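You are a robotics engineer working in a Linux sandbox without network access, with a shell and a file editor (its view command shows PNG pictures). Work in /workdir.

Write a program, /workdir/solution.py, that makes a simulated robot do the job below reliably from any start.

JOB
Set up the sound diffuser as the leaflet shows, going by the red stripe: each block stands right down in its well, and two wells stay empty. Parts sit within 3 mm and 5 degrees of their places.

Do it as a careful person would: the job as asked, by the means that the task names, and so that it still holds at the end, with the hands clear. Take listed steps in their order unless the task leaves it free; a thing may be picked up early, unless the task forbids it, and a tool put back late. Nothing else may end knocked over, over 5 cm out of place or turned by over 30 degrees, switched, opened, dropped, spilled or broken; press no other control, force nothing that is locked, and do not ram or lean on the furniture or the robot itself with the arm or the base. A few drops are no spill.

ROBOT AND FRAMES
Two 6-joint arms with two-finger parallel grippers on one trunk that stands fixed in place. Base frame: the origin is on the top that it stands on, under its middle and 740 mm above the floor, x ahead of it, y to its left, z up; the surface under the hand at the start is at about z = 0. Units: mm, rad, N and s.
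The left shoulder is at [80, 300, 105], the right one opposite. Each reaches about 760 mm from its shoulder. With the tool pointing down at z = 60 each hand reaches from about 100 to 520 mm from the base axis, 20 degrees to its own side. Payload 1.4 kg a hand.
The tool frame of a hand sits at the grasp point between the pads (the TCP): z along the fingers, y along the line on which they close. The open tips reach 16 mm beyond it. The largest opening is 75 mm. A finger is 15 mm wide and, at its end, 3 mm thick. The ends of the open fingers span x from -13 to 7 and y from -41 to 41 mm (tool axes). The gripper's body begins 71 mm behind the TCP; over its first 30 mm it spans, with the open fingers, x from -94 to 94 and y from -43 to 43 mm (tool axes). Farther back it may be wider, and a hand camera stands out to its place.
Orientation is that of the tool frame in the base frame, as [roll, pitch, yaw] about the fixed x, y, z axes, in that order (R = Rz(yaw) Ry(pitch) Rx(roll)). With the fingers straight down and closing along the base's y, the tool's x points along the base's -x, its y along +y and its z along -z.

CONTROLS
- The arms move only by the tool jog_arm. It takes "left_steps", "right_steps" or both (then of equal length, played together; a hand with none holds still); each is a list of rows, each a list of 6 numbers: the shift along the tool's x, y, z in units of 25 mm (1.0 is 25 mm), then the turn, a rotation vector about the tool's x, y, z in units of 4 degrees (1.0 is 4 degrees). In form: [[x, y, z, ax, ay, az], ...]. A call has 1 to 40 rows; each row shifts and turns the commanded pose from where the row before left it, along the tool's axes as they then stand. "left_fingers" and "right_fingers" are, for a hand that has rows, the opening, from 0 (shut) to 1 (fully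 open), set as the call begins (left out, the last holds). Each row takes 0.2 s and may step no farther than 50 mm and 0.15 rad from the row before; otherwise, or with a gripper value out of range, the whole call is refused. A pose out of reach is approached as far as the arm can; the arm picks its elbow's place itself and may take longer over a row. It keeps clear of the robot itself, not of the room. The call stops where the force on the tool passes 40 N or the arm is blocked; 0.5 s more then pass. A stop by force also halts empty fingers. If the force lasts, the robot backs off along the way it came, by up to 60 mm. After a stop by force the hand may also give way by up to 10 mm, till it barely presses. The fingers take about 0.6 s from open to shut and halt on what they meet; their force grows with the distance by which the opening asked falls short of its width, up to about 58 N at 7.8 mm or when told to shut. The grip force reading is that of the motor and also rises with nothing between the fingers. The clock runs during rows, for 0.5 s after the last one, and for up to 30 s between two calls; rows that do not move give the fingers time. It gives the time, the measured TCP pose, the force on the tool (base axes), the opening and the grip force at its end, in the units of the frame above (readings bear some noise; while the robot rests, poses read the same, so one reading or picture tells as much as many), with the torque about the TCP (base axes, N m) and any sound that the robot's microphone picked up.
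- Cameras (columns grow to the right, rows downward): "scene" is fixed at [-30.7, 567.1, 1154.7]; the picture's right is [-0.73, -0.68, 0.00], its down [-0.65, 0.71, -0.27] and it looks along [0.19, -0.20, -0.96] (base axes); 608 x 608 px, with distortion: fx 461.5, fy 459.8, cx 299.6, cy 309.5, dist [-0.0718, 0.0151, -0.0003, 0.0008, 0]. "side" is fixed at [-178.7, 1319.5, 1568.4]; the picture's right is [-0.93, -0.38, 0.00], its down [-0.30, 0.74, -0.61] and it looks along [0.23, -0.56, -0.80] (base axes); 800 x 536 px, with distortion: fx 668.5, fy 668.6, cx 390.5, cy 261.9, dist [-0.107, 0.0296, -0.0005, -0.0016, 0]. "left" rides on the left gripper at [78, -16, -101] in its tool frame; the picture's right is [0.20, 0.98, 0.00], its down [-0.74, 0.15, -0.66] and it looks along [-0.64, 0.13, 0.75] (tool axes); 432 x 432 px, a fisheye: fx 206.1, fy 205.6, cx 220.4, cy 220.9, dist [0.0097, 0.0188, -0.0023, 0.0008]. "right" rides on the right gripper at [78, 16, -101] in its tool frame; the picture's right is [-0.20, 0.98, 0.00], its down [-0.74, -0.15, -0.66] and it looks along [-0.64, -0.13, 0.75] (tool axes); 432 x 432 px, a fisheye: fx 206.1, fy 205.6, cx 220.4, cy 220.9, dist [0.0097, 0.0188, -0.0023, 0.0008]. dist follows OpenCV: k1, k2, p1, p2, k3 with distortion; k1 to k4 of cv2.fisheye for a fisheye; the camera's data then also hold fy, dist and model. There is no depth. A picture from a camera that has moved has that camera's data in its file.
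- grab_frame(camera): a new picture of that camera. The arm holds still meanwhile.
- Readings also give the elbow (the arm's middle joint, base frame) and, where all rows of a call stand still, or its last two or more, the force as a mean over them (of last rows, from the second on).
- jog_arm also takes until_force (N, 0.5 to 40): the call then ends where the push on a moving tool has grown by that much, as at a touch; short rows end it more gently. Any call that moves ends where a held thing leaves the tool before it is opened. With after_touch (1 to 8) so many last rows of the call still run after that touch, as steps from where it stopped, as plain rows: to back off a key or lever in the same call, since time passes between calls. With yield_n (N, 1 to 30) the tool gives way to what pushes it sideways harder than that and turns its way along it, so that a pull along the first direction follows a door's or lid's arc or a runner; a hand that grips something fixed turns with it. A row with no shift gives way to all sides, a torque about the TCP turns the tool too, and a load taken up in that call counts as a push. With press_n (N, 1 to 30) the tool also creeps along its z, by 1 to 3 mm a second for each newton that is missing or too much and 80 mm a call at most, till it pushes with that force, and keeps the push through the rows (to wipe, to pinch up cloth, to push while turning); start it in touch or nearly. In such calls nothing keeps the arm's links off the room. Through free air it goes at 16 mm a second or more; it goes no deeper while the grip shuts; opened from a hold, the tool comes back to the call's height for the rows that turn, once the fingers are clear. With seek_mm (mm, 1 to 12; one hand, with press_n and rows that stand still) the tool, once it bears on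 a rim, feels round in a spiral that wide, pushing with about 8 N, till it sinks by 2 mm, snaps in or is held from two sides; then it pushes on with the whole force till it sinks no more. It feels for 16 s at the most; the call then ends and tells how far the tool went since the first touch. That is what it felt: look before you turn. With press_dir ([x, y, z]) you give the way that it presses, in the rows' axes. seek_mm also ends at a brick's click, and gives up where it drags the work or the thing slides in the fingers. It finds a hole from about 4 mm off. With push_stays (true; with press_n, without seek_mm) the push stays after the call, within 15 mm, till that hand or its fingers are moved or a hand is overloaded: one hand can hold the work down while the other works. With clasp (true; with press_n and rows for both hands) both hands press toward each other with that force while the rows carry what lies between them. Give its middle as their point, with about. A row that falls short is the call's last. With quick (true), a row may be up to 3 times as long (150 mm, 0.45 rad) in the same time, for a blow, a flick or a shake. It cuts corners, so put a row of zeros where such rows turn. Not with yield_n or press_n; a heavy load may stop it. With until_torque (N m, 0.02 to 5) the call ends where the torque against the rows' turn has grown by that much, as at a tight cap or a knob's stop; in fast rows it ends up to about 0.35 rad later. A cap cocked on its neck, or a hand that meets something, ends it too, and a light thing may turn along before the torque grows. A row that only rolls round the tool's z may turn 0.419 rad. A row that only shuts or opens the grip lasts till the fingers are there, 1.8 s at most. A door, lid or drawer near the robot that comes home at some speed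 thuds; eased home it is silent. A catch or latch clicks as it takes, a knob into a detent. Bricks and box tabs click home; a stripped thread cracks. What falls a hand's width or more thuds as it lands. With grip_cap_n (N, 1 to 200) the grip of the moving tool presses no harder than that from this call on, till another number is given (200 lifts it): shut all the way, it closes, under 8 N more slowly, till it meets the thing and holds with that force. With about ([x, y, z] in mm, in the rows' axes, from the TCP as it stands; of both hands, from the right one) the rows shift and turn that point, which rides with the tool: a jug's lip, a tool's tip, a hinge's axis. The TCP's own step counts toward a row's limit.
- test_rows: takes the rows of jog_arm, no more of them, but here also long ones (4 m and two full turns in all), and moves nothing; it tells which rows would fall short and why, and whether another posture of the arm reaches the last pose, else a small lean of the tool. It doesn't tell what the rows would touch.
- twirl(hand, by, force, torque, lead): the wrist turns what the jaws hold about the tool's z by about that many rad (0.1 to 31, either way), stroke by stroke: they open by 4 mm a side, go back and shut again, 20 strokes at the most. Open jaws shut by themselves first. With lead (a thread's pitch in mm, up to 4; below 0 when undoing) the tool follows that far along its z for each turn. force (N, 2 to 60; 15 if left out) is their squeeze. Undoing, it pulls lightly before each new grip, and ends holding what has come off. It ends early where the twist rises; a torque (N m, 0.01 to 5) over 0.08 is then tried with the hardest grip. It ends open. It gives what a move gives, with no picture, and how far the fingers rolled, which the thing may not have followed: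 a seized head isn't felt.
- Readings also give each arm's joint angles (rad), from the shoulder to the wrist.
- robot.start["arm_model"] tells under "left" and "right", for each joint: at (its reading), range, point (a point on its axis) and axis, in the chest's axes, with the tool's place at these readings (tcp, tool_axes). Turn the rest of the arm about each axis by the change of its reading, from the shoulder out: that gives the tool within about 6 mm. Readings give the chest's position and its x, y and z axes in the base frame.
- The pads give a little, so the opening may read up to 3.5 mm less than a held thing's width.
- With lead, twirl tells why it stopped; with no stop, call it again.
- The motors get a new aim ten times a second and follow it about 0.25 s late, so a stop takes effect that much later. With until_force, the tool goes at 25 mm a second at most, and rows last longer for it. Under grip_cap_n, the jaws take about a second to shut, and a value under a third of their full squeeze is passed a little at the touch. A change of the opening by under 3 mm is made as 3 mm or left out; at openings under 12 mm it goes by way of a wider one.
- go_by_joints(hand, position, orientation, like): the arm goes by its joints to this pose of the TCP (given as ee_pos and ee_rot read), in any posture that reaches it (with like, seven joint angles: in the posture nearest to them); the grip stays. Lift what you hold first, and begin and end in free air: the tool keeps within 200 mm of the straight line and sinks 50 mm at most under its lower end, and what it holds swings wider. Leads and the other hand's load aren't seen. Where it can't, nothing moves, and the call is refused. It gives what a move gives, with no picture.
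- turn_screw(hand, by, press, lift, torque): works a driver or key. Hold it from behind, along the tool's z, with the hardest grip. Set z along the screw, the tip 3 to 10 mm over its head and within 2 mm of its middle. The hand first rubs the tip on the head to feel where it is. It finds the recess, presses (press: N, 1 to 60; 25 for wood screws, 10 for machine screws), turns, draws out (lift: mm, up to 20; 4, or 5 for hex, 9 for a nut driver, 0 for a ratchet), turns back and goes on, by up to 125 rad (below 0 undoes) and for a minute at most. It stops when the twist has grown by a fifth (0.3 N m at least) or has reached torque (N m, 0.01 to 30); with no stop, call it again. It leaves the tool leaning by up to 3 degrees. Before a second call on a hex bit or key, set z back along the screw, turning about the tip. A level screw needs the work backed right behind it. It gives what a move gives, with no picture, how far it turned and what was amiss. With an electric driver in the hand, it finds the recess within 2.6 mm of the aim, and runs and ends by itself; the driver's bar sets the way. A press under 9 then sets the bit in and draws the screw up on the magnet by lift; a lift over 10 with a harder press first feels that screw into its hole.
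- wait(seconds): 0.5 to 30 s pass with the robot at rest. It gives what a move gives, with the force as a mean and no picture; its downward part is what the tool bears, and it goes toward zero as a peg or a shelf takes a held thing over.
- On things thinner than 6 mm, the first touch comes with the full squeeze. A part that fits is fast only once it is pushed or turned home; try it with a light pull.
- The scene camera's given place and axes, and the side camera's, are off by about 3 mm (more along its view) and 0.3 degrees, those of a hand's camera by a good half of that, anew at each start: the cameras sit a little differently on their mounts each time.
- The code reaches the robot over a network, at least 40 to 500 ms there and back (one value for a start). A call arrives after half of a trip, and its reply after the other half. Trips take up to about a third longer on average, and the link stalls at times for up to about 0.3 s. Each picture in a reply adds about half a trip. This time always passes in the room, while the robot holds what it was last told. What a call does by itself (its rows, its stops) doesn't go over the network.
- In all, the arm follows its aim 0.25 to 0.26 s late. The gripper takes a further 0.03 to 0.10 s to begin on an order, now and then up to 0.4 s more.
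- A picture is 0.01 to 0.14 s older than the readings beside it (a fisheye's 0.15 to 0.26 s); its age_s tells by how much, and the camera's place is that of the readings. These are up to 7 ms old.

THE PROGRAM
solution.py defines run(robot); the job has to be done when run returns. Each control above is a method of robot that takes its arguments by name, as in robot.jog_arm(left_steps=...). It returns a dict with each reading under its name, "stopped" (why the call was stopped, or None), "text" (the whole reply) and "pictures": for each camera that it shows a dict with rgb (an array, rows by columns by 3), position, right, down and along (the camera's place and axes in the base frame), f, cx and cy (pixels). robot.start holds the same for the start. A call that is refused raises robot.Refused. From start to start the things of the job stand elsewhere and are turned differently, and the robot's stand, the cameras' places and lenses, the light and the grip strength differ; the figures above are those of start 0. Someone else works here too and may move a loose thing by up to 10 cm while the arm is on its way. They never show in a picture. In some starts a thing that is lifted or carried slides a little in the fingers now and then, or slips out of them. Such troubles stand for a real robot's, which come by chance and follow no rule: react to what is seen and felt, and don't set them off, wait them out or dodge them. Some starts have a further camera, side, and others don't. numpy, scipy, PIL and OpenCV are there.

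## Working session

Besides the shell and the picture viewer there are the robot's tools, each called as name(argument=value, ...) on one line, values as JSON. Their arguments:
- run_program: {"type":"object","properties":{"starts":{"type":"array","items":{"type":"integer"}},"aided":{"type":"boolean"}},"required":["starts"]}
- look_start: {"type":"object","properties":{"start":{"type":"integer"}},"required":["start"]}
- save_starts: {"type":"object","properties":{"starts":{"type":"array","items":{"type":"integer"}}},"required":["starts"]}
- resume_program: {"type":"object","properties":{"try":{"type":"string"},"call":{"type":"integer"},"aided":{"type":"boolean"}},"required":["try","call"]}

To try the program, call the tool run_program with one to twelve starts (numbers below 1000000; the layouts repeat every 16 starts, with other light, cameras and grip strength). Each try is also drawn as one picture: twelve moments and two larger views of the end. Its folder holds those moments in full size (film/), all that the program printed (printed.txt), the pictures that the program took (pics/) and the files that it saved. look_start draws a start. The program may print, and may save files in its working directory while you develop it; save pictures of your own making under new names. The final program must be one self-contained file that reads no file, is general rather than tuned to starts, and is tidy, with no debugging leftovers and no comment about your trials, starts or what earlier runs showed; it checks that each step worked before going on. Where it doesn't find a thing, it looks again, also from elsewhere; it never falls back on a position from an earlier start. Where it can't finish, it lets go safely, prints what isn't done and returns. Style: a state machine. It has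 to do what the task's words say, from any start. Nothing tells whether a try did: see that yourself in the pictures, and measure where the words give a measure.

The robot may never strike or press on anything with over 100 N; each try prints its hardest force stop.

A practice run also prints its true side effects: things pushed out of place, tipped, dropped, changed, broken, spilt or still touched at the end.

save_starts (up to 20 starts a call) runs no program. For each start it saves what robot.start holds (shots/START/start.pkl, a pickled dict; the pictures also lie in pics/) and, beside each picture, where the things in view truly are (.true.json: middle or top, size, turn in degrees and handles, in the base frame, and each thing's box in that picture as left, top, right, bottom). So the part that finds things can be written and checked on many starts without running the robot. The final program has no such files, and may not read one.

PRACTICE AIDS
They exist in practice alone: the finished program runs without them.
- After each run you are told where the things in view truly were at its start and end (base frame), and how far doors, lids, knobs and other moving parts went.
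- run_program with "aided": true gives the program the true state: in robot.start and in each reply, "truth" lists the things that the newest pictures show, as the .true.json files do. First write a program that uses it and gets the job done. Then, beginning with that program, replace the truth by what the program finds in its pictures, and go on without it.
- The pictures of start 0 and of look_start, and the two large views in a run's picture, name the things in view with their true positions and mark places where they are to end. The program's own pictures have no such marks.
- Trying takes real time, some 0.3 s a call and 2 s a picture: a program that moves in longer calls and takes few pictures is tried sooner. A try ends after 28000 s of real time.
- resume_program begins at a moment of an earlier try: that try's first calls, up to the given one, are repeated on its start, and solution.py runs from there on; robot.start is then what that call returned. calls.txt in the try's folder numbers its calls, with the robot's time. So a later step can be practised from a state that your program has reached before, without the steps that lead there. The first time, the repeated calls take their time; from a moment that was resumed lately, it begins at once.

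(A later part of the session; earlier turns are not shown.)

```bash
cd /workdir && cat src/p3_kin.py src/p4_arm.py
```

```text
# ---------------------------------------------------------------- the arm's geometry

class Kinematics:
    """Forward and inverse kinematics of one arm, from the robot's own arm model."""

    JOINTS = [0, 1, 3, 4, 5, 6]
    HAND_MIDDLE = (-35, 0, -110)

    def __init__(self, start, hand):
        model = start["arm_model"][hand]
        chest = np.array(start["chest position"], float)
        self.at, self.limits, self.points, self.axes = (
            np.array(model[key], float)[self.JOINTS] for key in ("at", "range", "point", "axis"))
        self.points += chest
        self.axes /= norm(self.axes)[:, None]
        tool_axes = Rotation.from_matrix(np.array(model["tool_axes"], float).T).as_matrix()
        self.tool = pose(model["tcp"] + chest, tool_axes)
        self.base = self.points[0] * (1, 1, 0)
        cross = self.points[5] + self.axes[5] * ((self.points[4] - self.points[5]) @ self.axes[5])
        self.cross = apply(inverse(self.tool), cross)
        self.heading = np.arctan2(*(cross - self.base)[1::-1])
        plane = np.array([np.cos(self.heading), np.sin(self.heading), 1j])
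        self.shoulder = (self.points[1] - self.base) @ plane
        self.links = np.diff(np.vstack([self.points[1:4], cross]), axis=0) @ plane
        self.pitch = np.angle(self.axes[4] @ plane)
        self.skews = np.array([np.cross(np.eye(3), axis) for axis in self.axes])

    def frames(self, joints):
        """How each link has moved from the model's posture (..., 6, 4, 4)."""
        angles = (np.asarray(joints) - self.at)[..., None, None]
        axes = (np.eye(3) + np.sin(angles) * self.skews
                + (1 - np.cos(angles)) * (self.skews @ self.skews))
        out = np.zeros(axes.shape[:-2] + (4, 4))
        out[..., :3, :3], out[..., 3, 3] = axes, 1
        out[..., :3, 3] = self.points - (axes @ self.points[..., None])[..., 0]
        for k in range(1, 6):
            out[..., k, :, :] = out[..., k - 1, :, :] @ out[..., k, :, :]
        return out

    def forward(self, joints):
        return self.frames(joints)[..., 5, :, :] @ self.tool

    def inverse(self, T):
        """Joint angles for tool poses (..., 4, 4), elbow up; NaN where the arm is too short."""
        axes = T[..., :3, :3] @ self.tool[:3, :3].T
        cross = T[..., :3, :3] @ self.cross + T[..., :3, 3] - self.base
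        heading = np.arctan2(cross[..., 1], cross[..., 0])
        cos, sin = np.cos(heading), np.sin(heading)
        plane, normal = np.stack([cos, sin, 1j + 0 * cos], -1), np.stack([-sin, cos, 0 * cos], -1)
        roll_axis, mark = axes @ self.axes[5], axes @ self.axes[4]
        yaw_axis = np.cross(normal, roll_axis)
        pitch = wrap(self.pitch - np.angle((yaw_axis * plane).sum(-1)))
        reach = (cross * plane).sum(-1) - self.links[2] * np.exp(-1j * pitch) - self.shoulder
        upper, fore = np.abs(self.links[:2])
        with np.errstate(invalid="ignore"):
            lift = np.arccos((upper ** 2 + np.abs(reach) ** 2 - fore ** 2)
                             / (2 * upper * np.abs(reach)))
            elbow = upper * np.exp(1j * (np.angle(reach) + lift))
            first = -np.angle(elbow / self.links[0])
            second = -np.angle((reach - elbow) / self.links[1])
        return self.at + np.stack([
            wrap(heading - self.heading) * np.sign(self.axes[0, 2]),
            first, second - first, pitch - second,
            np.arcsin(self.axes[3] @ self.axes[5])
            - np.arcsin(np.clip((normal * roll_axis).sum(-1), -1, 1)),
            np.arctan2((np.cross(yaw_axis, mark) * roll_axis).sum(-1), (yaw_axis * mark).sum(-1)),
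        ], -1)

    def levers(self, joints):
        """The lever with which the hand's weight turns each joint."""
        frames = self.frames(joints)
        axes = (frames[..., :3, :3] @ self.axes[..., None])[..., 0]
        points = (frames[..., :3, :3] @ self.points[..., None])[..., 0] + frames[..., :3, 3]
        weight = (frames[..., 5:, :3, :] @ self.tool) @ (*self.HAND_MIDDLE, 1)
        return np.cross(weight - points, axes)[..., 2]

    def outline(self, joints):
        """Balls (middle, radius) that cover the arm."""
        frames = self.frames(joints)
        knots = [self.base] + [apply(frames[k], self.points[k]) for k in (1, 2, 3, 4)]
        knots += list(apply(frames[5] @ self.tool, [(-44, 0, -150), (-44, 0, -80), (-10, 0, -10),
                                                    (0, 0, -100), (82, -16, -105)]))
        radii = [55, 50, 65, 45, 50, 50, 75, 50, 25, 36]
        balls = np.column_stack([knots, radii])
        return np.vstack([np.linspace(a, b, 10) for a, b in zip(balls, balls[1:])])

    def slack(self, joints):
        """How far the nearest joint is from its end."""
        room = np.minimum(joints - self.limits[:, 0], self.limits[:, 1] - joints).min(-1)
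        return np.nan_to_num(room, nan=-1.0)


def tool_axes(heading, lean):
    """Fingers down, closing across the heading, their tips swung towards it by lean."""
    return turn((0, 0, heading)) @ turn((0, -lean, 0)) @ np.diag([-1.0, 1.0, -1.0])



class Calibration:
    """What lies between the arm's readings and the truth.

    errors holds six offsets of the joints, a twist of the arm's mounting, a twist of the hand
    camera on its mount, and the share by which the arm sags more than usual.
    """

    PRIOR = np.r_[np.array([1.5, 1.5, 1.5, 3.5, 3.5, 3.5]) * DEG,
                  8, 8, 5, np.array([0.5, 1.5, 0.1]) * DEG, 2, 2, 2, [0.25 * DEG] * 3, 0.3]
    PLAY = spread(0.8, 0.6, 0.2, 0.25)
    SAG = np.array([0, 0.02, 0, 0.11, 0.06, 0]) / 1000  # for each mm of the hand's lever

    def __init__(self, kin, camera):
        self.kin, self.mount = kin, inverse(kin.tool) @ camera
        self.forget()

    def forget(self):
        self.errors, self.covariance = 0 * self.PRIOR, np.diag(self.PRIOR ** 2)
        self.sightings = []

    def _offsets(self, joints, errors):
        return errors[:6] + (1 + errors[18]) * self.SAG * self.kin.levers(joints)

    def _mounting(self, errors):
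        """The arm's true pose, such that errors[6:9] is the tool's offset at the start."""
        axes = turn(errors[9:12])
        bent = self.kin.forward(self.kin.at + self._offsets(self.kin.at, errors))[:3, 3]
        return pose(self.kin.tool[:3, 3] + errors[6:9] - axes @ bent, axes)

    def tool(self, joints, errors=None):
        """True tool poses for joint readings."""
        errors = self.errors if errors is None else errors
        return self._mounting(errors) @ self.kin.forward(joints + self._offsets(joints, errors))

    def joints(self, tool):
        """Joint readings for true tool poses."""
        true = self.kin.inverse(inverse(self._mounting(self.errors)) @ tool)
        return true - self._offsets(true - self.errors[:6], self.errors)

    def camera(self, joints, errors=None):
        errors = self.errors if errors is None else errors
        return self.tool(joints, errors) @ nudged(self.mount, errors[12:18])

    def _jacobian(self, joints):
        here = self.camera(joints)
        return np.column_stack([twist_between(here, self.camera(joints, self.errors + step))
                                for step in np.diag(self.PRIOR / 100)]) / (self.PRIOR / 100)

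    def doubt(self, joints):
        """Covariance of the camera's pose."""
        J = self._jacobian(joints)
        return J @ self.covariance @ J.T + self.PLAY

    def learn(self, joints, camera):
        """Takes in where the camera truly was; returns the worst misfit so far, in deviations."""
        self.sightings.append((joints, camera))
        weight = np.diag(self.PLAY) ** -0.5
        for _ in range(3):
            J = np.vstack([weight[:, None] * self._jacobian(q) for q, _ in self.sightings])
            misfit = np.concatenate([weight * twist_between(self.camera(q), seen)
                                     for q, seen in self.sightings])
            self.covariance = np.linalg.inv(J.T @ J + np.diag(self.PRIOR ** -2))
            self.errors = self.errors + self.covariance @ (J.T @ misfit
                                                           - self.errors / self.PRIOR ** 2)
        return np.abs(misfit).max()


class Arm:
    """Moves one arm along paths of joint readings, making up for the joints' friction."""

    FULL_OPENING = 75.0
    FRICTION = np.array([7, 7, 10, 8, 8, 8]) / 1000
    SHAKE = np.array([10, 7, -9, 14, 14, 14]) / 1000
    EASY_REACH = 240.0  # beyond it, the friction of shoulder and elbow grows with their load
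    SETTLING = (2, -1.8, 1.6, -1.4, 1.2, -1, 0.8, -0.6, 0.3, 0, 0)

    def __init__(self, robot, hand):
        self.robot, self.hand = robot, hand
        self.kin = Kinematics(robot.start, hand)
        self.calibration = Calibration(self.kin, View(robot.start["pictures"][hand]).pose)
        self._read(robot.start)
        self.aim = self.kin.tool

    def _read(self, reply):
        axes = Rotation.from_euler("xyz", reply[self.hand + "_ee_rot"]).as_matrix()
        self.joints = self.kin.inverse(pose(reply[self.hand + "_ee_pos"], axes))
        self.opening = reply[self.hand + "_width"]
        self.reply = reply

    @property
    def tool(self):
        return self.calibration.tool(self.joints)

    def _play(self, aims):
        """Sends one row for each set of joint angles; False if the arm didn't get through."""
        for first in range(0, len(aims), 40):
            rows = []
            for aim in self.kin.forward(aims[first:first + 40]):
                step, self.aim = inverse(self.aim) @ aim, aim
                rows.append(np.r_[step[:3, 3] / 25, turn_of(step[:3, :3]) / (4 * DEG)].tolist())
            reply = self.robot.jog_arm(**{self.hand + "_steps": rows})
            self._read(reply)
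            if reply["stopped"] or any("out of reach" in key for key in reply):
                self.aim = self.kin.forward(self.joints)
                return False
        return True

    def _paced(self, leg, pace):
        """Joint angles along a leg, row by row, starting and ending gently."""
        poses = self.kin.forward(leg)
        steps = np.array([twist_between(a, b) for a, b in zip(poses, poses[1:])])
        length = np.maximum(norm(steps[:, :3]), 280 * norm(steps[:, 3:]))
        length = np.r_[0, np.cumsum(length + 1e-6)]
        rows = int(np.pi / 2 * length[-1] / pace) + 1
        marks = length[-1] * np.sin(np.arange(1, rows + 1) / rows * np.pi / 2) ** 2
        return np.column_stack([np.interp(marks, length, angles) for angles in leg.T])

    def follow(self, legs, pace, shake=0.0, settle=True):
        """Goes along the legs at up to pace mm a row; False if the arm was stopped.

        A slight shake of the joints frees them of their friction. With settle one fades out at
        the end, and with shake one lasts all the way.
        """
        path = np.vstack([self._paced(leg, pace) for leg in legs])
        if shake:
            lead = np.outer(shake * (-1.0) ** np.arange(len(path), 0, -1), self.SHAKE)
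        else:
            lead = self.FRICTION * np.clip(1000 * np.diff(path, 1, 0, [self.joints]), -1, 1)
        settling = self.SETTLING if settle else (0,)
        lead = np.vstack([lead, np.outer(settling, self.SHAKE)])
        path = np.vstack([path] + [path[-1]] * len(settling))
        reach = norm((self.kin.forward(path)[:, :3, 3] - self.kin.base)[:, :2])
        lead[:, 1:3] *= np.maximum(1, reach / self.EASY_REACH)[:, None]
        return self._play(path + lead)

    def trim(self):
        """Brings the aim in line with where the arm has settled in free air."""
        self.aim = nudged(self.aim, twist_between(self.aim, self.kin.forward(self.joints))
                          * np.repeat((0.4, 0.2), 3))

    def fingers(self, opening):
        share = float(np.clip(opening / self.FULL_OPENING, 0, 1))
        self._read(self.robot.jog_arm(**{self.hand + "_steps": [[0.0] * 6] * 3,
                                         self.hand + "_fingers": share}))

    def look(self):
        """A view of the hand camera at its calibrated pose."""
        view = View(self.robot.grab_frame(camera=self.hand)["pictures"][self.hand])
        self.joints = self.kin.inverse(view.pose @ inverse(self.calibration.mount))
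        view.pose = self.calibration.camera(self.joints)
        view.mask_gripper(self.tool, self.opening)
        return view
```

```bash
cd /workdir && cat src/p5_plan.py src/p6_world.py
```

```text
# ---------------------------------------------------------------- planning

CAMERA_CASE = pose((80, -16, -104), turn((-0.6, -0.49, 1.3)))
PICK_OPENING, RELEASE_OPENING = 48.0, 46.0
HOVER = 42.0
TRAVEL_GAP, LEAST_GAP = 15.0, 2.0

# Ways to hold a block by its end: the fingers' lean, and the grasp point's depth and setback.
GRASPS = np.array(list(itertools.product(np.arange(-12, 90, 4) * DEG, (3, 9, 15), (0, 7))))
GRASP_MERIT = 0.1 * (GRASPS[:, 1] - GRASPS[:, 2]) - 12 * np.square(GRASPS[:, 0] - 10 * DEG)


def grasp_poses(kind):
    """The tool's pose in a block, for each grasp."""
    return np.array([pose((-setback, 0, LENGTH[kind] / 2 - depth), tool_axes(0, lean))
                     for lean, depth, setback in GRASPS])


def hand_cloud(opening):
    """Points on the fingers, the gripper's body and the camera (tool frame)."""
    parts = [box_skin((-94, -43, -101), (8, 43, -71), 11),
             box_skin((-80, -36, -200), (-8, 36, -110), 24),
             apply(CAMERA_CASE, box_skin((-17, -14, -12), (17, 14, 12), 9))]
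    for z in np.arange(16, -71, -7):
        back = np.interp(z, (-58, 16), (-92, -4))
        thickness = np.interp(z, (-54, -36, 16), (24, 21, 3))
        section = box_skin((back, opening / 2, z), (7, opening / 2 + thickness, z), 11)
        parts += [section, section * (1, -1, 1)]
    return np.vstack(parts)


def clearance(tools, cloud, bodies, enough=25.0):
    """For each tool pose, the gap between a cloud that it carries and the table or any body."""
    points = cloud @ tools[:, :3, :3].transpose(0, 2, 1) + tools[:, None, :3, 3]
    gaps = np.minimum(points[..., 2], enough)
    low, high = points.min(1), points.max(1)
    for body in bodies:
        corners = body.corners()
        start, end = corners.min(0) - enough, corners.max(0) + enough
        for k in np.flatnonzero(((high > start) & (low < end)).all(1)):
            near = ((points[k] > start) & (points[k] < end)).all(1)
            gaps[k, near] = np.minimum(gaps[k, near], body.distance(points[k, near]))
    return gaps.min(1)


def raised(tools, heights):
    return tools + np.multiply.outer(heights, pose((0, 0, 1)) - np.eye(4))


class Planner:
    """Finds grasps and clear paths for an arm."""

    JOINT_MARGIN = 0.04

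    def __init__(self, calibration):
        self.calibration, self.kin = calibration, calibration.kin

    def possible(self, joints):
        """Whether the joints are in their ranges and the hand camera is clear of the arm."""
        frames = self.kin.frames(np.nan_to_num(joints))
        camera, shoulder, elbow = (
            frames[..., link, :3, :3] @ point + frames[..., link, :3, 3] for link, point in
            ((5, apply(self.kin.tool, self.calibration.mount[:3, 3])),
             (1, self.kin.points[1]), (1, self.kin.points[2])))
        clear = self.kin.slack(joints) > self.JOINT_MARGIN
        for end, least in ((self.kin.base, 82.0), (elbow, 58.0)):
            link, offset = end - shoulder, camera - shoulder
            share = np.clip((offset * link).sum(-1) / (link * link).sum(-1), 0, 1)
            clear &= norm(offset - share[..., None] * link) > least
        return clear & (joints[..., 2] < 2.65)

    def bearing(self, point):
        return np.arctan2(*(point - self.kin.base)[1::-1])

    def eased(self, tool, pivot=(0, 0, 0)):
        """Joints for a pose, leant outwards about the pivot as far as need be; None if in vain."""
        point = apply(tool, pivot)
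        axis = turn((0, 0, self.bearing(point))) @ (0, -1, 0)
        leans = np.tile(np.eye(4), (46, 1, 1))
        leans[:, :3, :3] = turn(np.outer(np.arange(46) * 1.5 * DEG, axis))
        joints = self.calibration.joints(pose(point) @ leans @ pose(-point) @ tool)
        possible = np.flatnonzero(self.possible(joints))
        return joints[possible[0]] if len(possible) else None

    def posture(self, radius, bearing, z, lean=10 * DEG):
        place = self.kin.base + turn((0, 0, bearing)) @ (radius, 0, z)
        return self.eased(pose(place, tool_axes(bearing, lean)))

    def column(self, joints, pivot, top):
        """Joints that take the pivot straight up to the height top, or as far as it goes."""
        tool, path = self.calibration.tool(joints), [joints]
        rise = max(0.0, top - apply(tool, pivot)[2])
        for height in np.linspace(0, rise, int(np.ceil(rise / 10)) + 1)[1:]:
            joints = self.eased(raised(tool, height), pivot)
            if joints is None:
                break
            path.append(joints)

    def line(self, joints, goal):
        """Joints that take the tool straight to a pose; None if the arm can't follow."""
        start = self.calibration.tool(joints)
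        twist = twist_between(start, goal)
        shares = np.linspace(0, 1, int(norm(twist[:3]) / 8) + 2)
        path = self.calibration.joints(np.array([nudged(start, s * twist) for s in shares]))
        return path if (self.kin.slack(path[1:]) > 0.005).all() else None

    def route(self, start, goal, cloud, pivot, bodies):
        """Legs up, across and down between two postures, as low as is safe; None if none is."""
        best, best_gap = None, 4.0
        for top in np.arange(40, 290, 15):
            up, down = self.column(start, pivot, top), self.column(goal, pivot, top)[::-1]
            across = np.linspace(up[-1], down[0], int(norm(up[-1] - down[0]) / 0.04) + 2)
            if not self.possible(across[2:-1]).all():
                continue
            gap = clearance(self.calibration.tool(across), cloud, bodies).min()
            if gap > best_gap:
                best, best_gap = [leg for leg in (up, across, down) if len(leg) > 1], gap
            if gap >= TRAVEL_GAP:
                break
        return best

    def rate(self, tools, bodies, opening, rise):
        """How well the hand fits at each pose and can rise straight from it; -inf if it can't."""
        flat = tools.reshape(-1, 4, 4)
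        joints = self.calibration.joints(flat)
        possible = self.possible(joints)
        for height in (rise / 2, rise):
            possible &= self.possible(self.calibration.joints(raised(flat, height)))
        gaps = clearance(flat[possible], hand_cloud(opening), bodies, 12.0) - LEAST_GAP
        comfort = 10 * np.minimum(self.kin.slack(joints), 0.2) - np.abs(joints[:, 5])
        merit = np.full(len(flat), -np.inf)
        merit[possible] = np.where(gaps > 0, 8 * np.sqrt(np.abs(gaps)) + comfort[possible], -np.inf)
        return merit.reshape(tools.shape[:-2])

    def rate_grasps(self, block, bodies, opening, rise):
        """For each grasp, its merit from the best side of the block, and the tool's pose there."""
        tools = (block.pose @ SYMMETRIES)[:, None] @ grasp_poses(block.kind)
        merit = self.rate(tools, bodies, opening, rise)
        fits = np.isfinite(merit)
        eyes = (raised(tools[fits], HOVER) @ CAMERA_CASE)[:, :3, 3]
        sight = np.linspace(eyes, tools[fits][:, :3, 3], 14)[:-2]
        hidden = np.min([body.distance(sight).min(0) for body in bodies], 0) < 4
        merit[fits] -= 5 * hidden
        return merit.max(0) + GRASP_MERIT, tools[merit.argmax(0), np.arange(len(GRASPS))]


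# ---------------------------------------------------------------- what stands where

class World:
    """The things on the table, as far as they have been seen."""

    def __init__(self):
        self.frame = self.leaflet = self.plan = None
        self.trays, self.loose, self.seated = [], [], []

    def block_in(self, well):
        kind = self.plan[well]
        return make_block(kind, self.frame.pose @ well_pose(well, FLOOR_Z + LENGTH[kind] / 2))

    def bodies(self, but=None):
        things = [self.frame, self.leaflet] + self.trays + self.loose
        return ([thing for thing in things if thing is not None and thing is not but]
                + [self.block_in(well) for well in self.seated if well != but])

    def open_wells(self, kind):
        return [well for well in self.plan if self.plan[well] == kind and well not in self.seated]

    def missing(self):
        """The kinds of which fewer blocks are known than are still needed."""
        return [kind for kind in ORDER
                if sum(block.kind == kind for block in self.loose) < len(self.open_wells(kind))]

    def brim(self, well):
        """The height of the tallest thing round a well."""
        return max([RIM_Z] + [FLOOR_Z + LENGTH[self.plan[other]] for other in self.seated
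                              if 0 < norm(np.subtract(other, well)) < 1.5])

    def confirm(self, view, blocks):
        """Refits those of these blocks that the view shows, and forgets those that are gone."""
        for block in sorted(blocks, key=lambda b: norm(b.centre - view.pose[:3, 3])):
            others = self.bodies(but=block)
            colour, showing = colour_evidence(view, block, others)
            if showing < 0.5:
                continue
            seen = block.at(at_rest(block, self.trays))
            trust = match_block(view, seen, others, spread(3, 0.8, 0.3, 4))
            if trust and view.fisheye:
                block.pose, block.trust = seen.pose, trust + 1
            elif not trust and colour < 0.3:
                self.loose.remove(block)

    def review(self, view):
        """Brings trays and loose blocks up to date with a view."""
        def near(body):
            return not view.fisheye or norm(body.centre - view.pose[:3, 3]) < 380

        if not view.fisheye:
            self.trays = find_trays(view, self.frame)
        self.confirm(view, list(filter(near, self.loose)))
        for block in filter(near, find_blocks(view, self.bodies(), ORDER)):
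            block.trust += view.fisheye
            self.loose.append(block)
        self.loose.sort(key=lambda block: -block.trust)
        self.loose = [block for kind in ORDER for block in
                      [b for b in self.loose if b.kind == kind][:len(self.open_wells(kind))]]

    def find_frame(self, view, others):
        blocks = [block.at(inverse(self.frame.pose) @ block.pose)
                  for block in map(self.block_in, self.seated)]
        frame = find_frame(view, blocks, others)
        self.frame = frame or self.frame
        return frame is not None

    def match_frame(self, view, others, doubt, reach=14):
        """Moves the view's camera till the frame and its blocks fit; False if they don't."""
        blocks = [(self.block_in(well), spread(0.5, 0.3, 0.3, 1)) for well in self.seated]
        others = others + self.trays + self.loose
        fit = Fit(view, [(self.frame, None)] + blocks, others, camera=doubt,
                  reaches=(reach, 5, 3), search=3000 if reach > 20 else 600)
        return fit.share(self.frame) > 0.5 and fit.count(self.frame) > 60

    def track_frame(self, view, others):
        """The frame's pose, tilt and all, as this view has it; None if it isn't about its place."""
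        camera = view.pose
        found = self.match_frame(view, others, spread(2.5, 1.5, 0.4, 0.7))
        seen, view.pose = camera @ inverse(view.pose) @ self.frame.pose, camera
        change = twist_between(self.frame.pose, seen)
        if not found or norm(change[:3]) > 12 or norm(change[3:]) > 3 * DEG:
            return None
        self.frame.pose = level_pose(*seen[:2, 3], 0, yaw_of(seen))
        return seen
```

```bash
cd /workdir && cat src/p7_job.py; cat dev/hooks.py dev/jobhooks.py
```

```text
# ---------------------------------------------------------------- the job

class Stuck(Exception):
    """The job can't go on."""


# Where the hand looks at the frame from to calibrate: ahead, left, height, heading and lean.
CALIBRATION_POSES = [(0, 0, 170, 0, 5), (0, -170, 190, 50, 0), (110, 0, 170, 0, 0),
                     (0, 0, 165, -80, -25), (20, 0, 255, 10, 28), (-40, 50, 205, 18, 25),
                     (0, 30, 165, 95, -25), (-50, 200, 190, -45, 0)]
SEARCH_SPOTS = [(radius, bearing * DEG) for radius in (230, 400) for bearing in range(-75, 101, 25)]
GAUGE_STEPS = [(0, 25, 10), (0, -25, 10), (25, 0, 5), (-25, 0, 5)]
ABOVE_RIM = RIM_Z + 4 - FLOOR_Z


class Job:
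    """The state machine. Each state does one step, checks it and returns the next state."""

    def __init__(self, robot):
        self.robot = robot
        self.arm = Arm(robot, "left")
        self.calibration = self.arm.calibration
        self.planner = Planner(self.calibration)
        self.world = World()
        self.tries = collections.Counter()
        self.readings = []
        self.scene = self.block = self.well = self.grasp = self.held = None
        self.goal = self.place = None

    def run(self):
        state = self.withdraw
        while state:
            state = state()

    # -- moving and looking

    def attempt(self, what, limit):
        self.tries[what] += 1
        if self.tries[what] > limit:
            raise Stuck("could not " + what)

    def travel(self, joints, high=False):
        """Goes over everything known to a posture; with high, over any block that could be there."""
        if joints is None:
            return False
        cloud, pivot, bodies = hand_cloud(self.arm.opening), np.zeros(3), self.world.bodies()
        if self.held:
            cloud = np.vstack([cloud, apply(self.held.pose, self.held.skin())])
            pivot = foot_of(self.held)
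        if high:
            bodies.append(Body("unknown", pose(), [slab(0, 0, 2000, 2000, 0, 125, "table")]))
        legs = self.planner.route(self.arm.joints, joints, cloud, pivot, bodies)
        if legs is None or not self.arm.follow(legs, 36):
            return False
        self.arm.trim()
        return True

    def slide(self, goal, pace=12):
        """Goes straight to a pose, downwards in stages; returns by how much it fell short."""
        start = self.arm.tool
        twist = twist_between(start, goal)
        for share in np.linspace(0, 1, int(max(0, -twist[2]) / 38) + 2)[1:]:
            stage = nudged(start, share * twist)
            leg = self.planner.line(self.arm.joints, stage)
            if leg is None or not self.arm.follow([leg], pace, shake=1.2, settle=share == 1):
                break
            if norm((stage - self.arm.tool)[:3, 3]) > 10:
                break
        return norm((goal - self.arm.tool)[:3, 3])

    def lookout(self, radius, bearing):
        z = 200 if self.held is None else 145 + LENGTH[self.held.kind]
        return self.planner.posture(np.clip(radius + 50, 200, 470), bearing, z)

    def spot_of(self, point):
        return norm((point - self.arm.kin.base)[:2]), self.planner.bearing(point)

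    def look(self):
        view = self.arm.look()
        view.measure_light(self.world.bodies())
        return view

    def overview(self):
        """The scene camera's view, put together from pictures with the arm swung to either side."""
        whole, side = None, np.sign(self.planner.bearing(self.arm.tool[:3, 3]) + 0.1)
        for bearing in (15 + 60 * side, 15 - 60 * side):
            self.travel(self.lookout(150, bearing * DEG), high=True)
            view = View(self.robot.grab_frame(camera="scene")["pictures"]["scene"])
            view.mask_balls(self.arm.kin.outline(self.arm.joints))
            whole = whole or view
            fresh = view.usable > whole.usable
            whole.rgb[fresh], whole.usable[fresh] = view.rgb[fresh], 1
        whole.measure_light(self.world.bodies())
        whole.mask_room()
        self.scene = whole
        return whole

    def views_of(self, spots):
        for spot in spots:
            if self.travel(self.lookout(*spot), high=True):
                yield self.look()

    def views_round(self, point):
        """Ever wider views in search of something that was last seen at a point."""
        yield self.look()
        yield from self.views_of([self.spot_of(point)])
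        yield self.overview()
        bearing = self.planner.bearing(point)
        yield from self.views_of(sorted(SEARCH_SPOTS, key=lambda spot: abs(spot[1] - bearing)))

    def load(self):
        return [self.held.at(self.arm.tool @ self.held.pose)] if self.held else []

    def holding(self):
        return SIDE - 6 < self.arm.opening < SIDE + 3

    # -- states: getting ready

    def withdraw(self):
        """Draws both hands in and swings the right arm out of the left one's way."""
        for arm, bearing in ((Arm(self.robot, "right"), -80 * DEG), (self.arm, 75 * DEG)):
            stops = [arm.joints] + [Planner(arm.calibration).posture(200, b, 200) for b in (0, bearing)]
            if not arm.follow([np.linspace(a, b, 20) for a, b in zip(stops, stops[1:])], 36):
                raise Stuck("could not draw the " + arm.hand + " arm in")
        return self.find_frame

    def find_frame(self):
        world = self.world
        self.attempt("find the frame", 4)
        if world.frame:
            views = self.views_round(world.frame.centre)
        else:
            views = itertools.chain([self.overview()], self.views_of(SEARCH_SPOTS))
        for view in views:
            if world.find_frame(view, self.load()):
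                return self.carry if self.held else self.choose if world.plan else self.calibrate
        return self.find_frame

    def calibrate(self):
        self.attempt("calibrate the arm on the frame", 3)
        world, calibration = self.world, self.calibration
        facing = level_pose(*world.frame.centre, self.planner.bearing(world.frame.centre))
        misfit = 0
        for *place, heading, lean in CALIBRATION_POSES:
            tool = facing @ pose(place, tool_axes(heading * DEG, lean * DEG))
            if self.travel(self.planner.eased(tool), high=True):
                view = self.look()
                if world.match_frame(view, [], calibration.doubt(self.arm.joints),
                                     24 if calibration.sightings else 45):
                    misfit = calibration.learn(self.arm.joints, view.pose)
                    self.readings.append(read_leaflet(view))
        frame = find_frame(self.overview(), [], [])
        moved = frame is not None and frame.offset(world.frame) > 4
        if len(calibration.sightings) >= 6 and misfit < 4 and not moved:
            return self.read_plan
        calibration.forget()
        world.frame = frame
        return self.calibrate if frame else self.find_frame

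    def read_plan(self):
        """Takes the plan once two pictures of the leaflet agree on it."""
        def more_readings():
            for bearing, lean in itertools.product(range(-5, 60, 9), (25, 12)):
                if self.travel(self.planner.posture(210, bearing * DEG, 190, lean * DEG), high=True):
                    yield read_leaflet(self.look())

        plans = []
        for plan, leaflet in itertools.chain(self.readings, more_readings()):
            if plan and plan in plans:
                self.world.plan, self.world.leaflet = plan, leaflet
                self.world.review(self.scene)
                return self.survey
            plans.append(plan)
        raise Stuck("could not read the leaflet")

    def survey(self):
        """Looks till every block that is still needed has been found and seen from close by."""
        self.attempt("find all the blocks", 6)
        world = self.world
        views = self.views_round(self.arm.tool[:3, 3])
        while True:
            doubtful = sorted(world.loose, key=lambda block: -block.centre[1])
            for view in self.views_of(self.spot_of(block.centre) for block in doubtful
                                      if block.trust < 2 and block in world.loose):
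                world.review(view)
            if not world.missing():
                return self.choose
            view = next(views, None)
            if view is None:
                raise Stuck("could not find every " + " and ".join(world.missing()) + " block")
            world.review(view)

    # -- states: one block

    def choose(self):
        """Picks the next block of the leaflet's current step, its well and the grasp."""
        world, planner = self.world, self.planner
        kind = next((kind for kind in ORDER if world.open_wells(kind)), None)
        if kind is None:
            return self.finish
        if world.missing():
            return self.survey
        self.attempt("get a " + kind + " block", 10)
        blocks, wells = [b for b in world.loose if b.kind == kind], world.open_wells(kind)
        picks = [planner.rate_grasps(b, world.bodies(but=b), PICK_OPENING, HOVER) for b in blocks]
        places = [planner.rate_grasps(world.block_in(well), world.bodies(), RELEASE_OPENING,
                                      world.brim(well) + 10 - FLOOR_Z) for well in wells]
        merit = np.array([[pick + place for place, _ in places] for pick, _ in picks])
        pairs = zip(*linear_sum_assignment(np.maximum(merit.max(2), -1000), maximize=True))
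        b, w = max(pairs, key=lambda pair: merit[pair].max())
        if not np.isfinite(merit[b, w]).any():
            raise Stuck("no grasp")
        self.block, self.well = blocks[b], wells[w]
        self.grasp = inverse(self.block.pose) @ picks[b][1][merit[b, w].argmax()]
        return self.approach

    def approach(self):
        world, block = self.world, self.block
        planned = block.pose @ self.grasp
        self.arm.fingers(PICK_OPENING)
        if not self.travel(self.calibration.joints(raised(planned, HOVER))):
            return self.choose
        world.confirm(self.look(), [b for b in world.loose if norm(b.centre - block.centre) < 130])
        if world.missing():
            return self.survey
        change = twist_between(planned, block.pose @ self.grasp)
        return self.take if norm(change[:3]) < 7 and norm(change[3:]) < 6 * DEG else self.choose

    def take(self):
        goal = self.block.pose @ self.grasp
        self.slide(raised(goal, HOVER - 5))
        if self.slide(goal) < 5:
            self.arm.fingers(0)
            if self.holding():
                self.world.loose.remove(self.block)
                sides = inverse(self.arm.tool) @ self.block.pose @ SYMMETRIES
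                self.held = self.block.at(gripped(max(sides, key=lambda T: T[1, 1] - T[2, 2])))
                return self.carry
            self.arm.fingers(PICK_OPENING)
        self.slide(raised(goal, HOVER))
        return self.choose

    def carry(self):
        self.attempt("bring the block to its well", 12)
        world, well = self.world, self.well
        tools = world.block_in(well).pose @ QUARTER_TURNS @ inverse(self.held.pose)
        merit = self.planner.rate(tools, world.bodies(), RELEASE_OPENING, ABOVE_RIM)
        if not np.isfinite(merit).any():
            raise Stuck("no place")
        self.place = tools[merit.argmax()] @ self.held.pose
        self.goal = inverse(world.frame.pose) @ self.place
        above = self.target(world.brim(well) + 14 - FLOOR_Z)
        arrived = self.travel(self.planner.eased(above, foot_of(self.held)))
        return self.dropped if not self.holding() else self.gauge if arrived else self.carry

    def see_load(self, view, slides):
        return match_load(view, self.held, self.arm.tool, self.world.bodies(), slides)

    def aim(self, view):
        """Takes the block's place from where this view has the frame; False if that has gone."""
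        frame = self.world.track_frame(view, self.load())
        if frame is not None:
            self.place = frame @ self.goal
        return frame is not None

    def target(self, height):
        """The tool's pose with the held block this high over its place."""
        return raised(self.place @ inverse(self.held.pose), height)

    def gauge(self):
        """Sees how the block sits in the fingers. Two views have to agree on any slide."""
        opinions, start = [self.held], self.arm.tool
        for step in GAUGE_STEPS:
            view = self.look()
            if not self.holding():
                return self.dropped
            if not self.aim(view):
                return self.find_frame
            seen = self.see_load(view, (0.8, 4, 12))
            if min(seen.offset(other) for other in opinions) < 3:
                break
            opinions.append(seen)
            self.slide(shifted(start, step))
        self.held = seen
        return self.align if len(opinions) == 1 else self.carry

    def align(self):
        """Steers the block down between its neighbours till it hangs just over its well."""
        for tolerance in np.arange(1.0, 3.5, 0.3):
            off = foot_of(self.load()[0]) - foot_of(self.held.at(self.place))
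            if norm(off[:2]) < tolerance and off[2] < ABOVE_RIM + 5:
                return self.insert
            short = self.slide(self.target(off[2] if norm(off[:2]) > 3 else ABOVE_RIM))
            if not self.holding():
                return self.dropped
            view = self.look()
            if short > 6 or not self.aim(view):
                break
        return self.carry

    def insert(self):
        short = self.slide(self.target(-1.5), pace=5)
        return self.dropped if not self.holding() else self.release if short < 6.5 else self.carry

    def release(self):
        self.arm.fingers(RELEASE_OPENING)
        self.slide(self.target(30), pace=16)
        self.held = None
        self.world.seated.append(self.well)
        self.world.track_frame(self.look(), [])
        self.tries.clear()
        return self.choose

    def dropped(self):
        self.held = None
        self.arm.fingers(PICK_OPENING)
        return self.survey

    def finish(self):
        self.travel(self.lookout(200, 60 * DEG))


def run(robot):
    Job(robot).run()

# ======== development hooks
import pickle, time, traceback
np.set_printoptions(suppress=True, precision=1, linewidth=190)
LOGF=__import__('sys').stdout if globals().get('REPLAY') else open('log.txt','w')
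def say(*a): print(*a,file=LOGF,flush=True)
U6=np.r_[1,1,1,DEG,DEG,DEG]
class Rec:
    def __init__(s,r): s.r=r;s.start=r.start;s.Refused=r.Refused;s.log=[];s.t=0;s.snaps=[]
    def __getattr__(s,n):
        def f(**k):
            d=getattr(s.r,n)(**k);s.t=d.get('time_s',s.t)
            e={a:b for a,b in d.items() if a!='pictures'}
            e['pictures']={c:{**p,'rgb':cv2.imencode('.png',p['rgb'])[1]} for c,p in d.get('pictures',{}).items()}
            s.log.append((n,k,e))
            odd={a:b for a,b in d.items() if b and not a.startswith(('left_','right_','chest','left joints','right joints')) and a not in('text','time_s','pictures','truth')}
            if odd: say('   !!',len(s.log),n,str(odd)[:300])
            return d
        return f
def hook(cls,name,after):
    get,put=(globals().__getitem__,globals().__setitem__) if cls is None else (lambda n:getattr(cls,n),lambda n,v:setattr(cls,n,v))
    f=get(name)
    def g(*a,**k):
        r=f(*a,**k);after(r,*a,**k);return r
    g.__name__=name;put(name,g)
LAST={};FITS=[]
def pstr(plan): return plan and ' '.join(''.join(plan.get((r,c),'.')[0] for c in range(5)) for r in range(4))
def bstr(b): return f"{b.kind[0]}({b.centre[0]:.0f},{b.centre[1]:.0f},{b.centre[2]:.0f}|{wrap(yaw_of(b.pose),np.pi/2)/DEG:.0f},{tilt_of(b.pose)/DEG:.0f}|{b.trust:.1f})"
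hook(Fit,'__init__',lambda r,s,*a,**k:(LAST.update(fit=s),FITS.append(s),FITS.__delitem__(slice(0,-5))))
def fstr(f): return f"{f.count(f.bodies[0])}/{f.share(f.bodies[0]):.2f}"+(f"/{f.on_table:.2f}" if hasattr(f,'on_table') else '')
hook(Calibration,'learn',lambda r,s,q,c:say('   cal',len(REC.log),fstr(LAST['fit']),round(r,1),s.errors/np.r_[[DEG]*6,[1]*6,[DEG]*3]))
hook(None,'read_leaflet',lambda r,v:r[0] and say('   leaflet',pstr(r[0]),r[1].centre))
def _diff(name):
    f=getattr(World,name)
    def g(s,v,*a,**k):
        old={id(b):(b,b.pose) for b in s.loose};r=f(s,v,*a,**k);now={id(b) for b in s.loose}
        say('  ',name,len(REC.log),len(s.loose),' '.join(['-'+bstr(b) for i,(b,_) in old.items() if i not in now]+['+'+bstr(b) for b in s.loose if id(b) not in old]
            +[f'~{bstr(b)}{norm(b.centre-old[id(b)][1][:3,3]):.0f}' for b in s.loose if name=='confirm' and id(b) in old and norm(b.centre-old[id(b)][1][:3,3])>4]),
            [t.centre[:2].tolist() for t in s.trays] if not v.fisheye and name=='review' else '')
        return r
    setattr(World,name,g)
_diff('review');_diff('confirm')
def _fol(r,s,legs,*a,**k):
    say('   move',len(REC.log),'t',REC.t,s.tool[:3,3],'err',twist_between(s.kin.forward(legs[-1][-1]),s.kin.forward(s.joints))/U6,'F',s.reply['left_ft_force'],'w',s.opening,'' if r else 'FAILED')
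hook(Arm,'follow',_fol)
hook(Arm,'fingers',lambda r,s,o,**k:say('   fingers',o,s.opening,s.reply['left_finger_force'],s.reply.get('left_mean force')))
hook(Planner,'route',lambda r,s,a,b,*x:r is None and say('   NO ROUTE',a,b))
hook(Planner,'line',lambda r,s,a,b:r is None and say('   NO LINE',a,b[:3,3]))
#JOBHOOKS
def run(robot):
    global REC
    REC=Rec(robot);t=time.time()
    try: Job(REC).run()
    except Exception: traceback.print_exc(file=LOGF);print('CRASH')
    finally:
        print('END t',REC.t,'calls',len(REC.log),'real',round(time.time()-t),'cpu',round(time.process_time()))
        if not globals().get('REPLAY'): pickle.dump(dict(start=robot.start,log=REC.log,snaps=REC.snaps),open('log.pkl','wb'))
def hstr(h): return f"{h.centre} {np.arctan2(h.pose[0,2],-h.pose[2,2])/DEG:.1f}"
hook(Job,'see_load',lambda r,s,v,sl:say('   load',len(REC.log),hstr(s.held),'->',hstr(r),f'd {r.offset(s.held):.1f} trust {r.trust:.2f}',' '.join(map(fstr,FITS[-len(sl):]))))
hook(Job,'aim',lambda r,s,v:say('   aim',len(REC.log),r,foot_of(s.load()[0])-foot_of(s.held.at(s.place)),fstr(LAST['fit']),s.world.frame.centre[:2],round(yaw_of(s.world.frame.pose)/DEG,1)))
def _state(r,s,n):
    x=''
    if n in('choose','approach') and s.block is not None and r and r.__name__ in('approach','take'):
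        T=s.block.pose@s.grasp
        x=f"{bstr(s.block)} {s.well} grasp {s.grasp[:3,3]} lean {tilt_of(T)/DEG:.0f} head {np.arctan2(-T[0,1],T[1,1])/DEG:.0f} gap {clearance(T[None],hand_cloud(PICK_OPENING),s.world.bodies(but=s.block))}"
    say(n.upper(),len(REC.log),'->',r and r.__name__,x)
for _n in 'withdraw find_frame calibrate read_plan survey choose approach take carry gauge align insert release dropped finish'.split():
    hook(Job,_n,lambda r,s,_n=_n:_state(r,s,_n))
def _bd(b): return None if b is None else (b.kind,b.pose.copy(),b.trust)
def _snap(r,s):
    w=s.world
    REC.snaps.append(dict(n=len(REC.log),by=[f.name for f in traceback.extract_stack() if hasattr(Job,f.name)],errors=s.calibration.errors.copy(),joints=s.arm.joints.copy(),opening=s.arm.opening,
        frame=_bd(w.frame),leaflet=_bd(w.leaflet),trays=list(map(_bd,w.trays)),loose=list(map(_bd,w.loose)),seated=list(w.seated),plan=w.plan,held=_bd(s.held),block=_bd(s.block),well=s.well,
        whole=None if r.fisheye else (cv2.imencode('.png',r.rgb.astype(np.uint8))[1],cv2.imencode('.png',r.usable)[1])))
hook(Job,'look',_snap);hook(Job,'overview',_snap)
```

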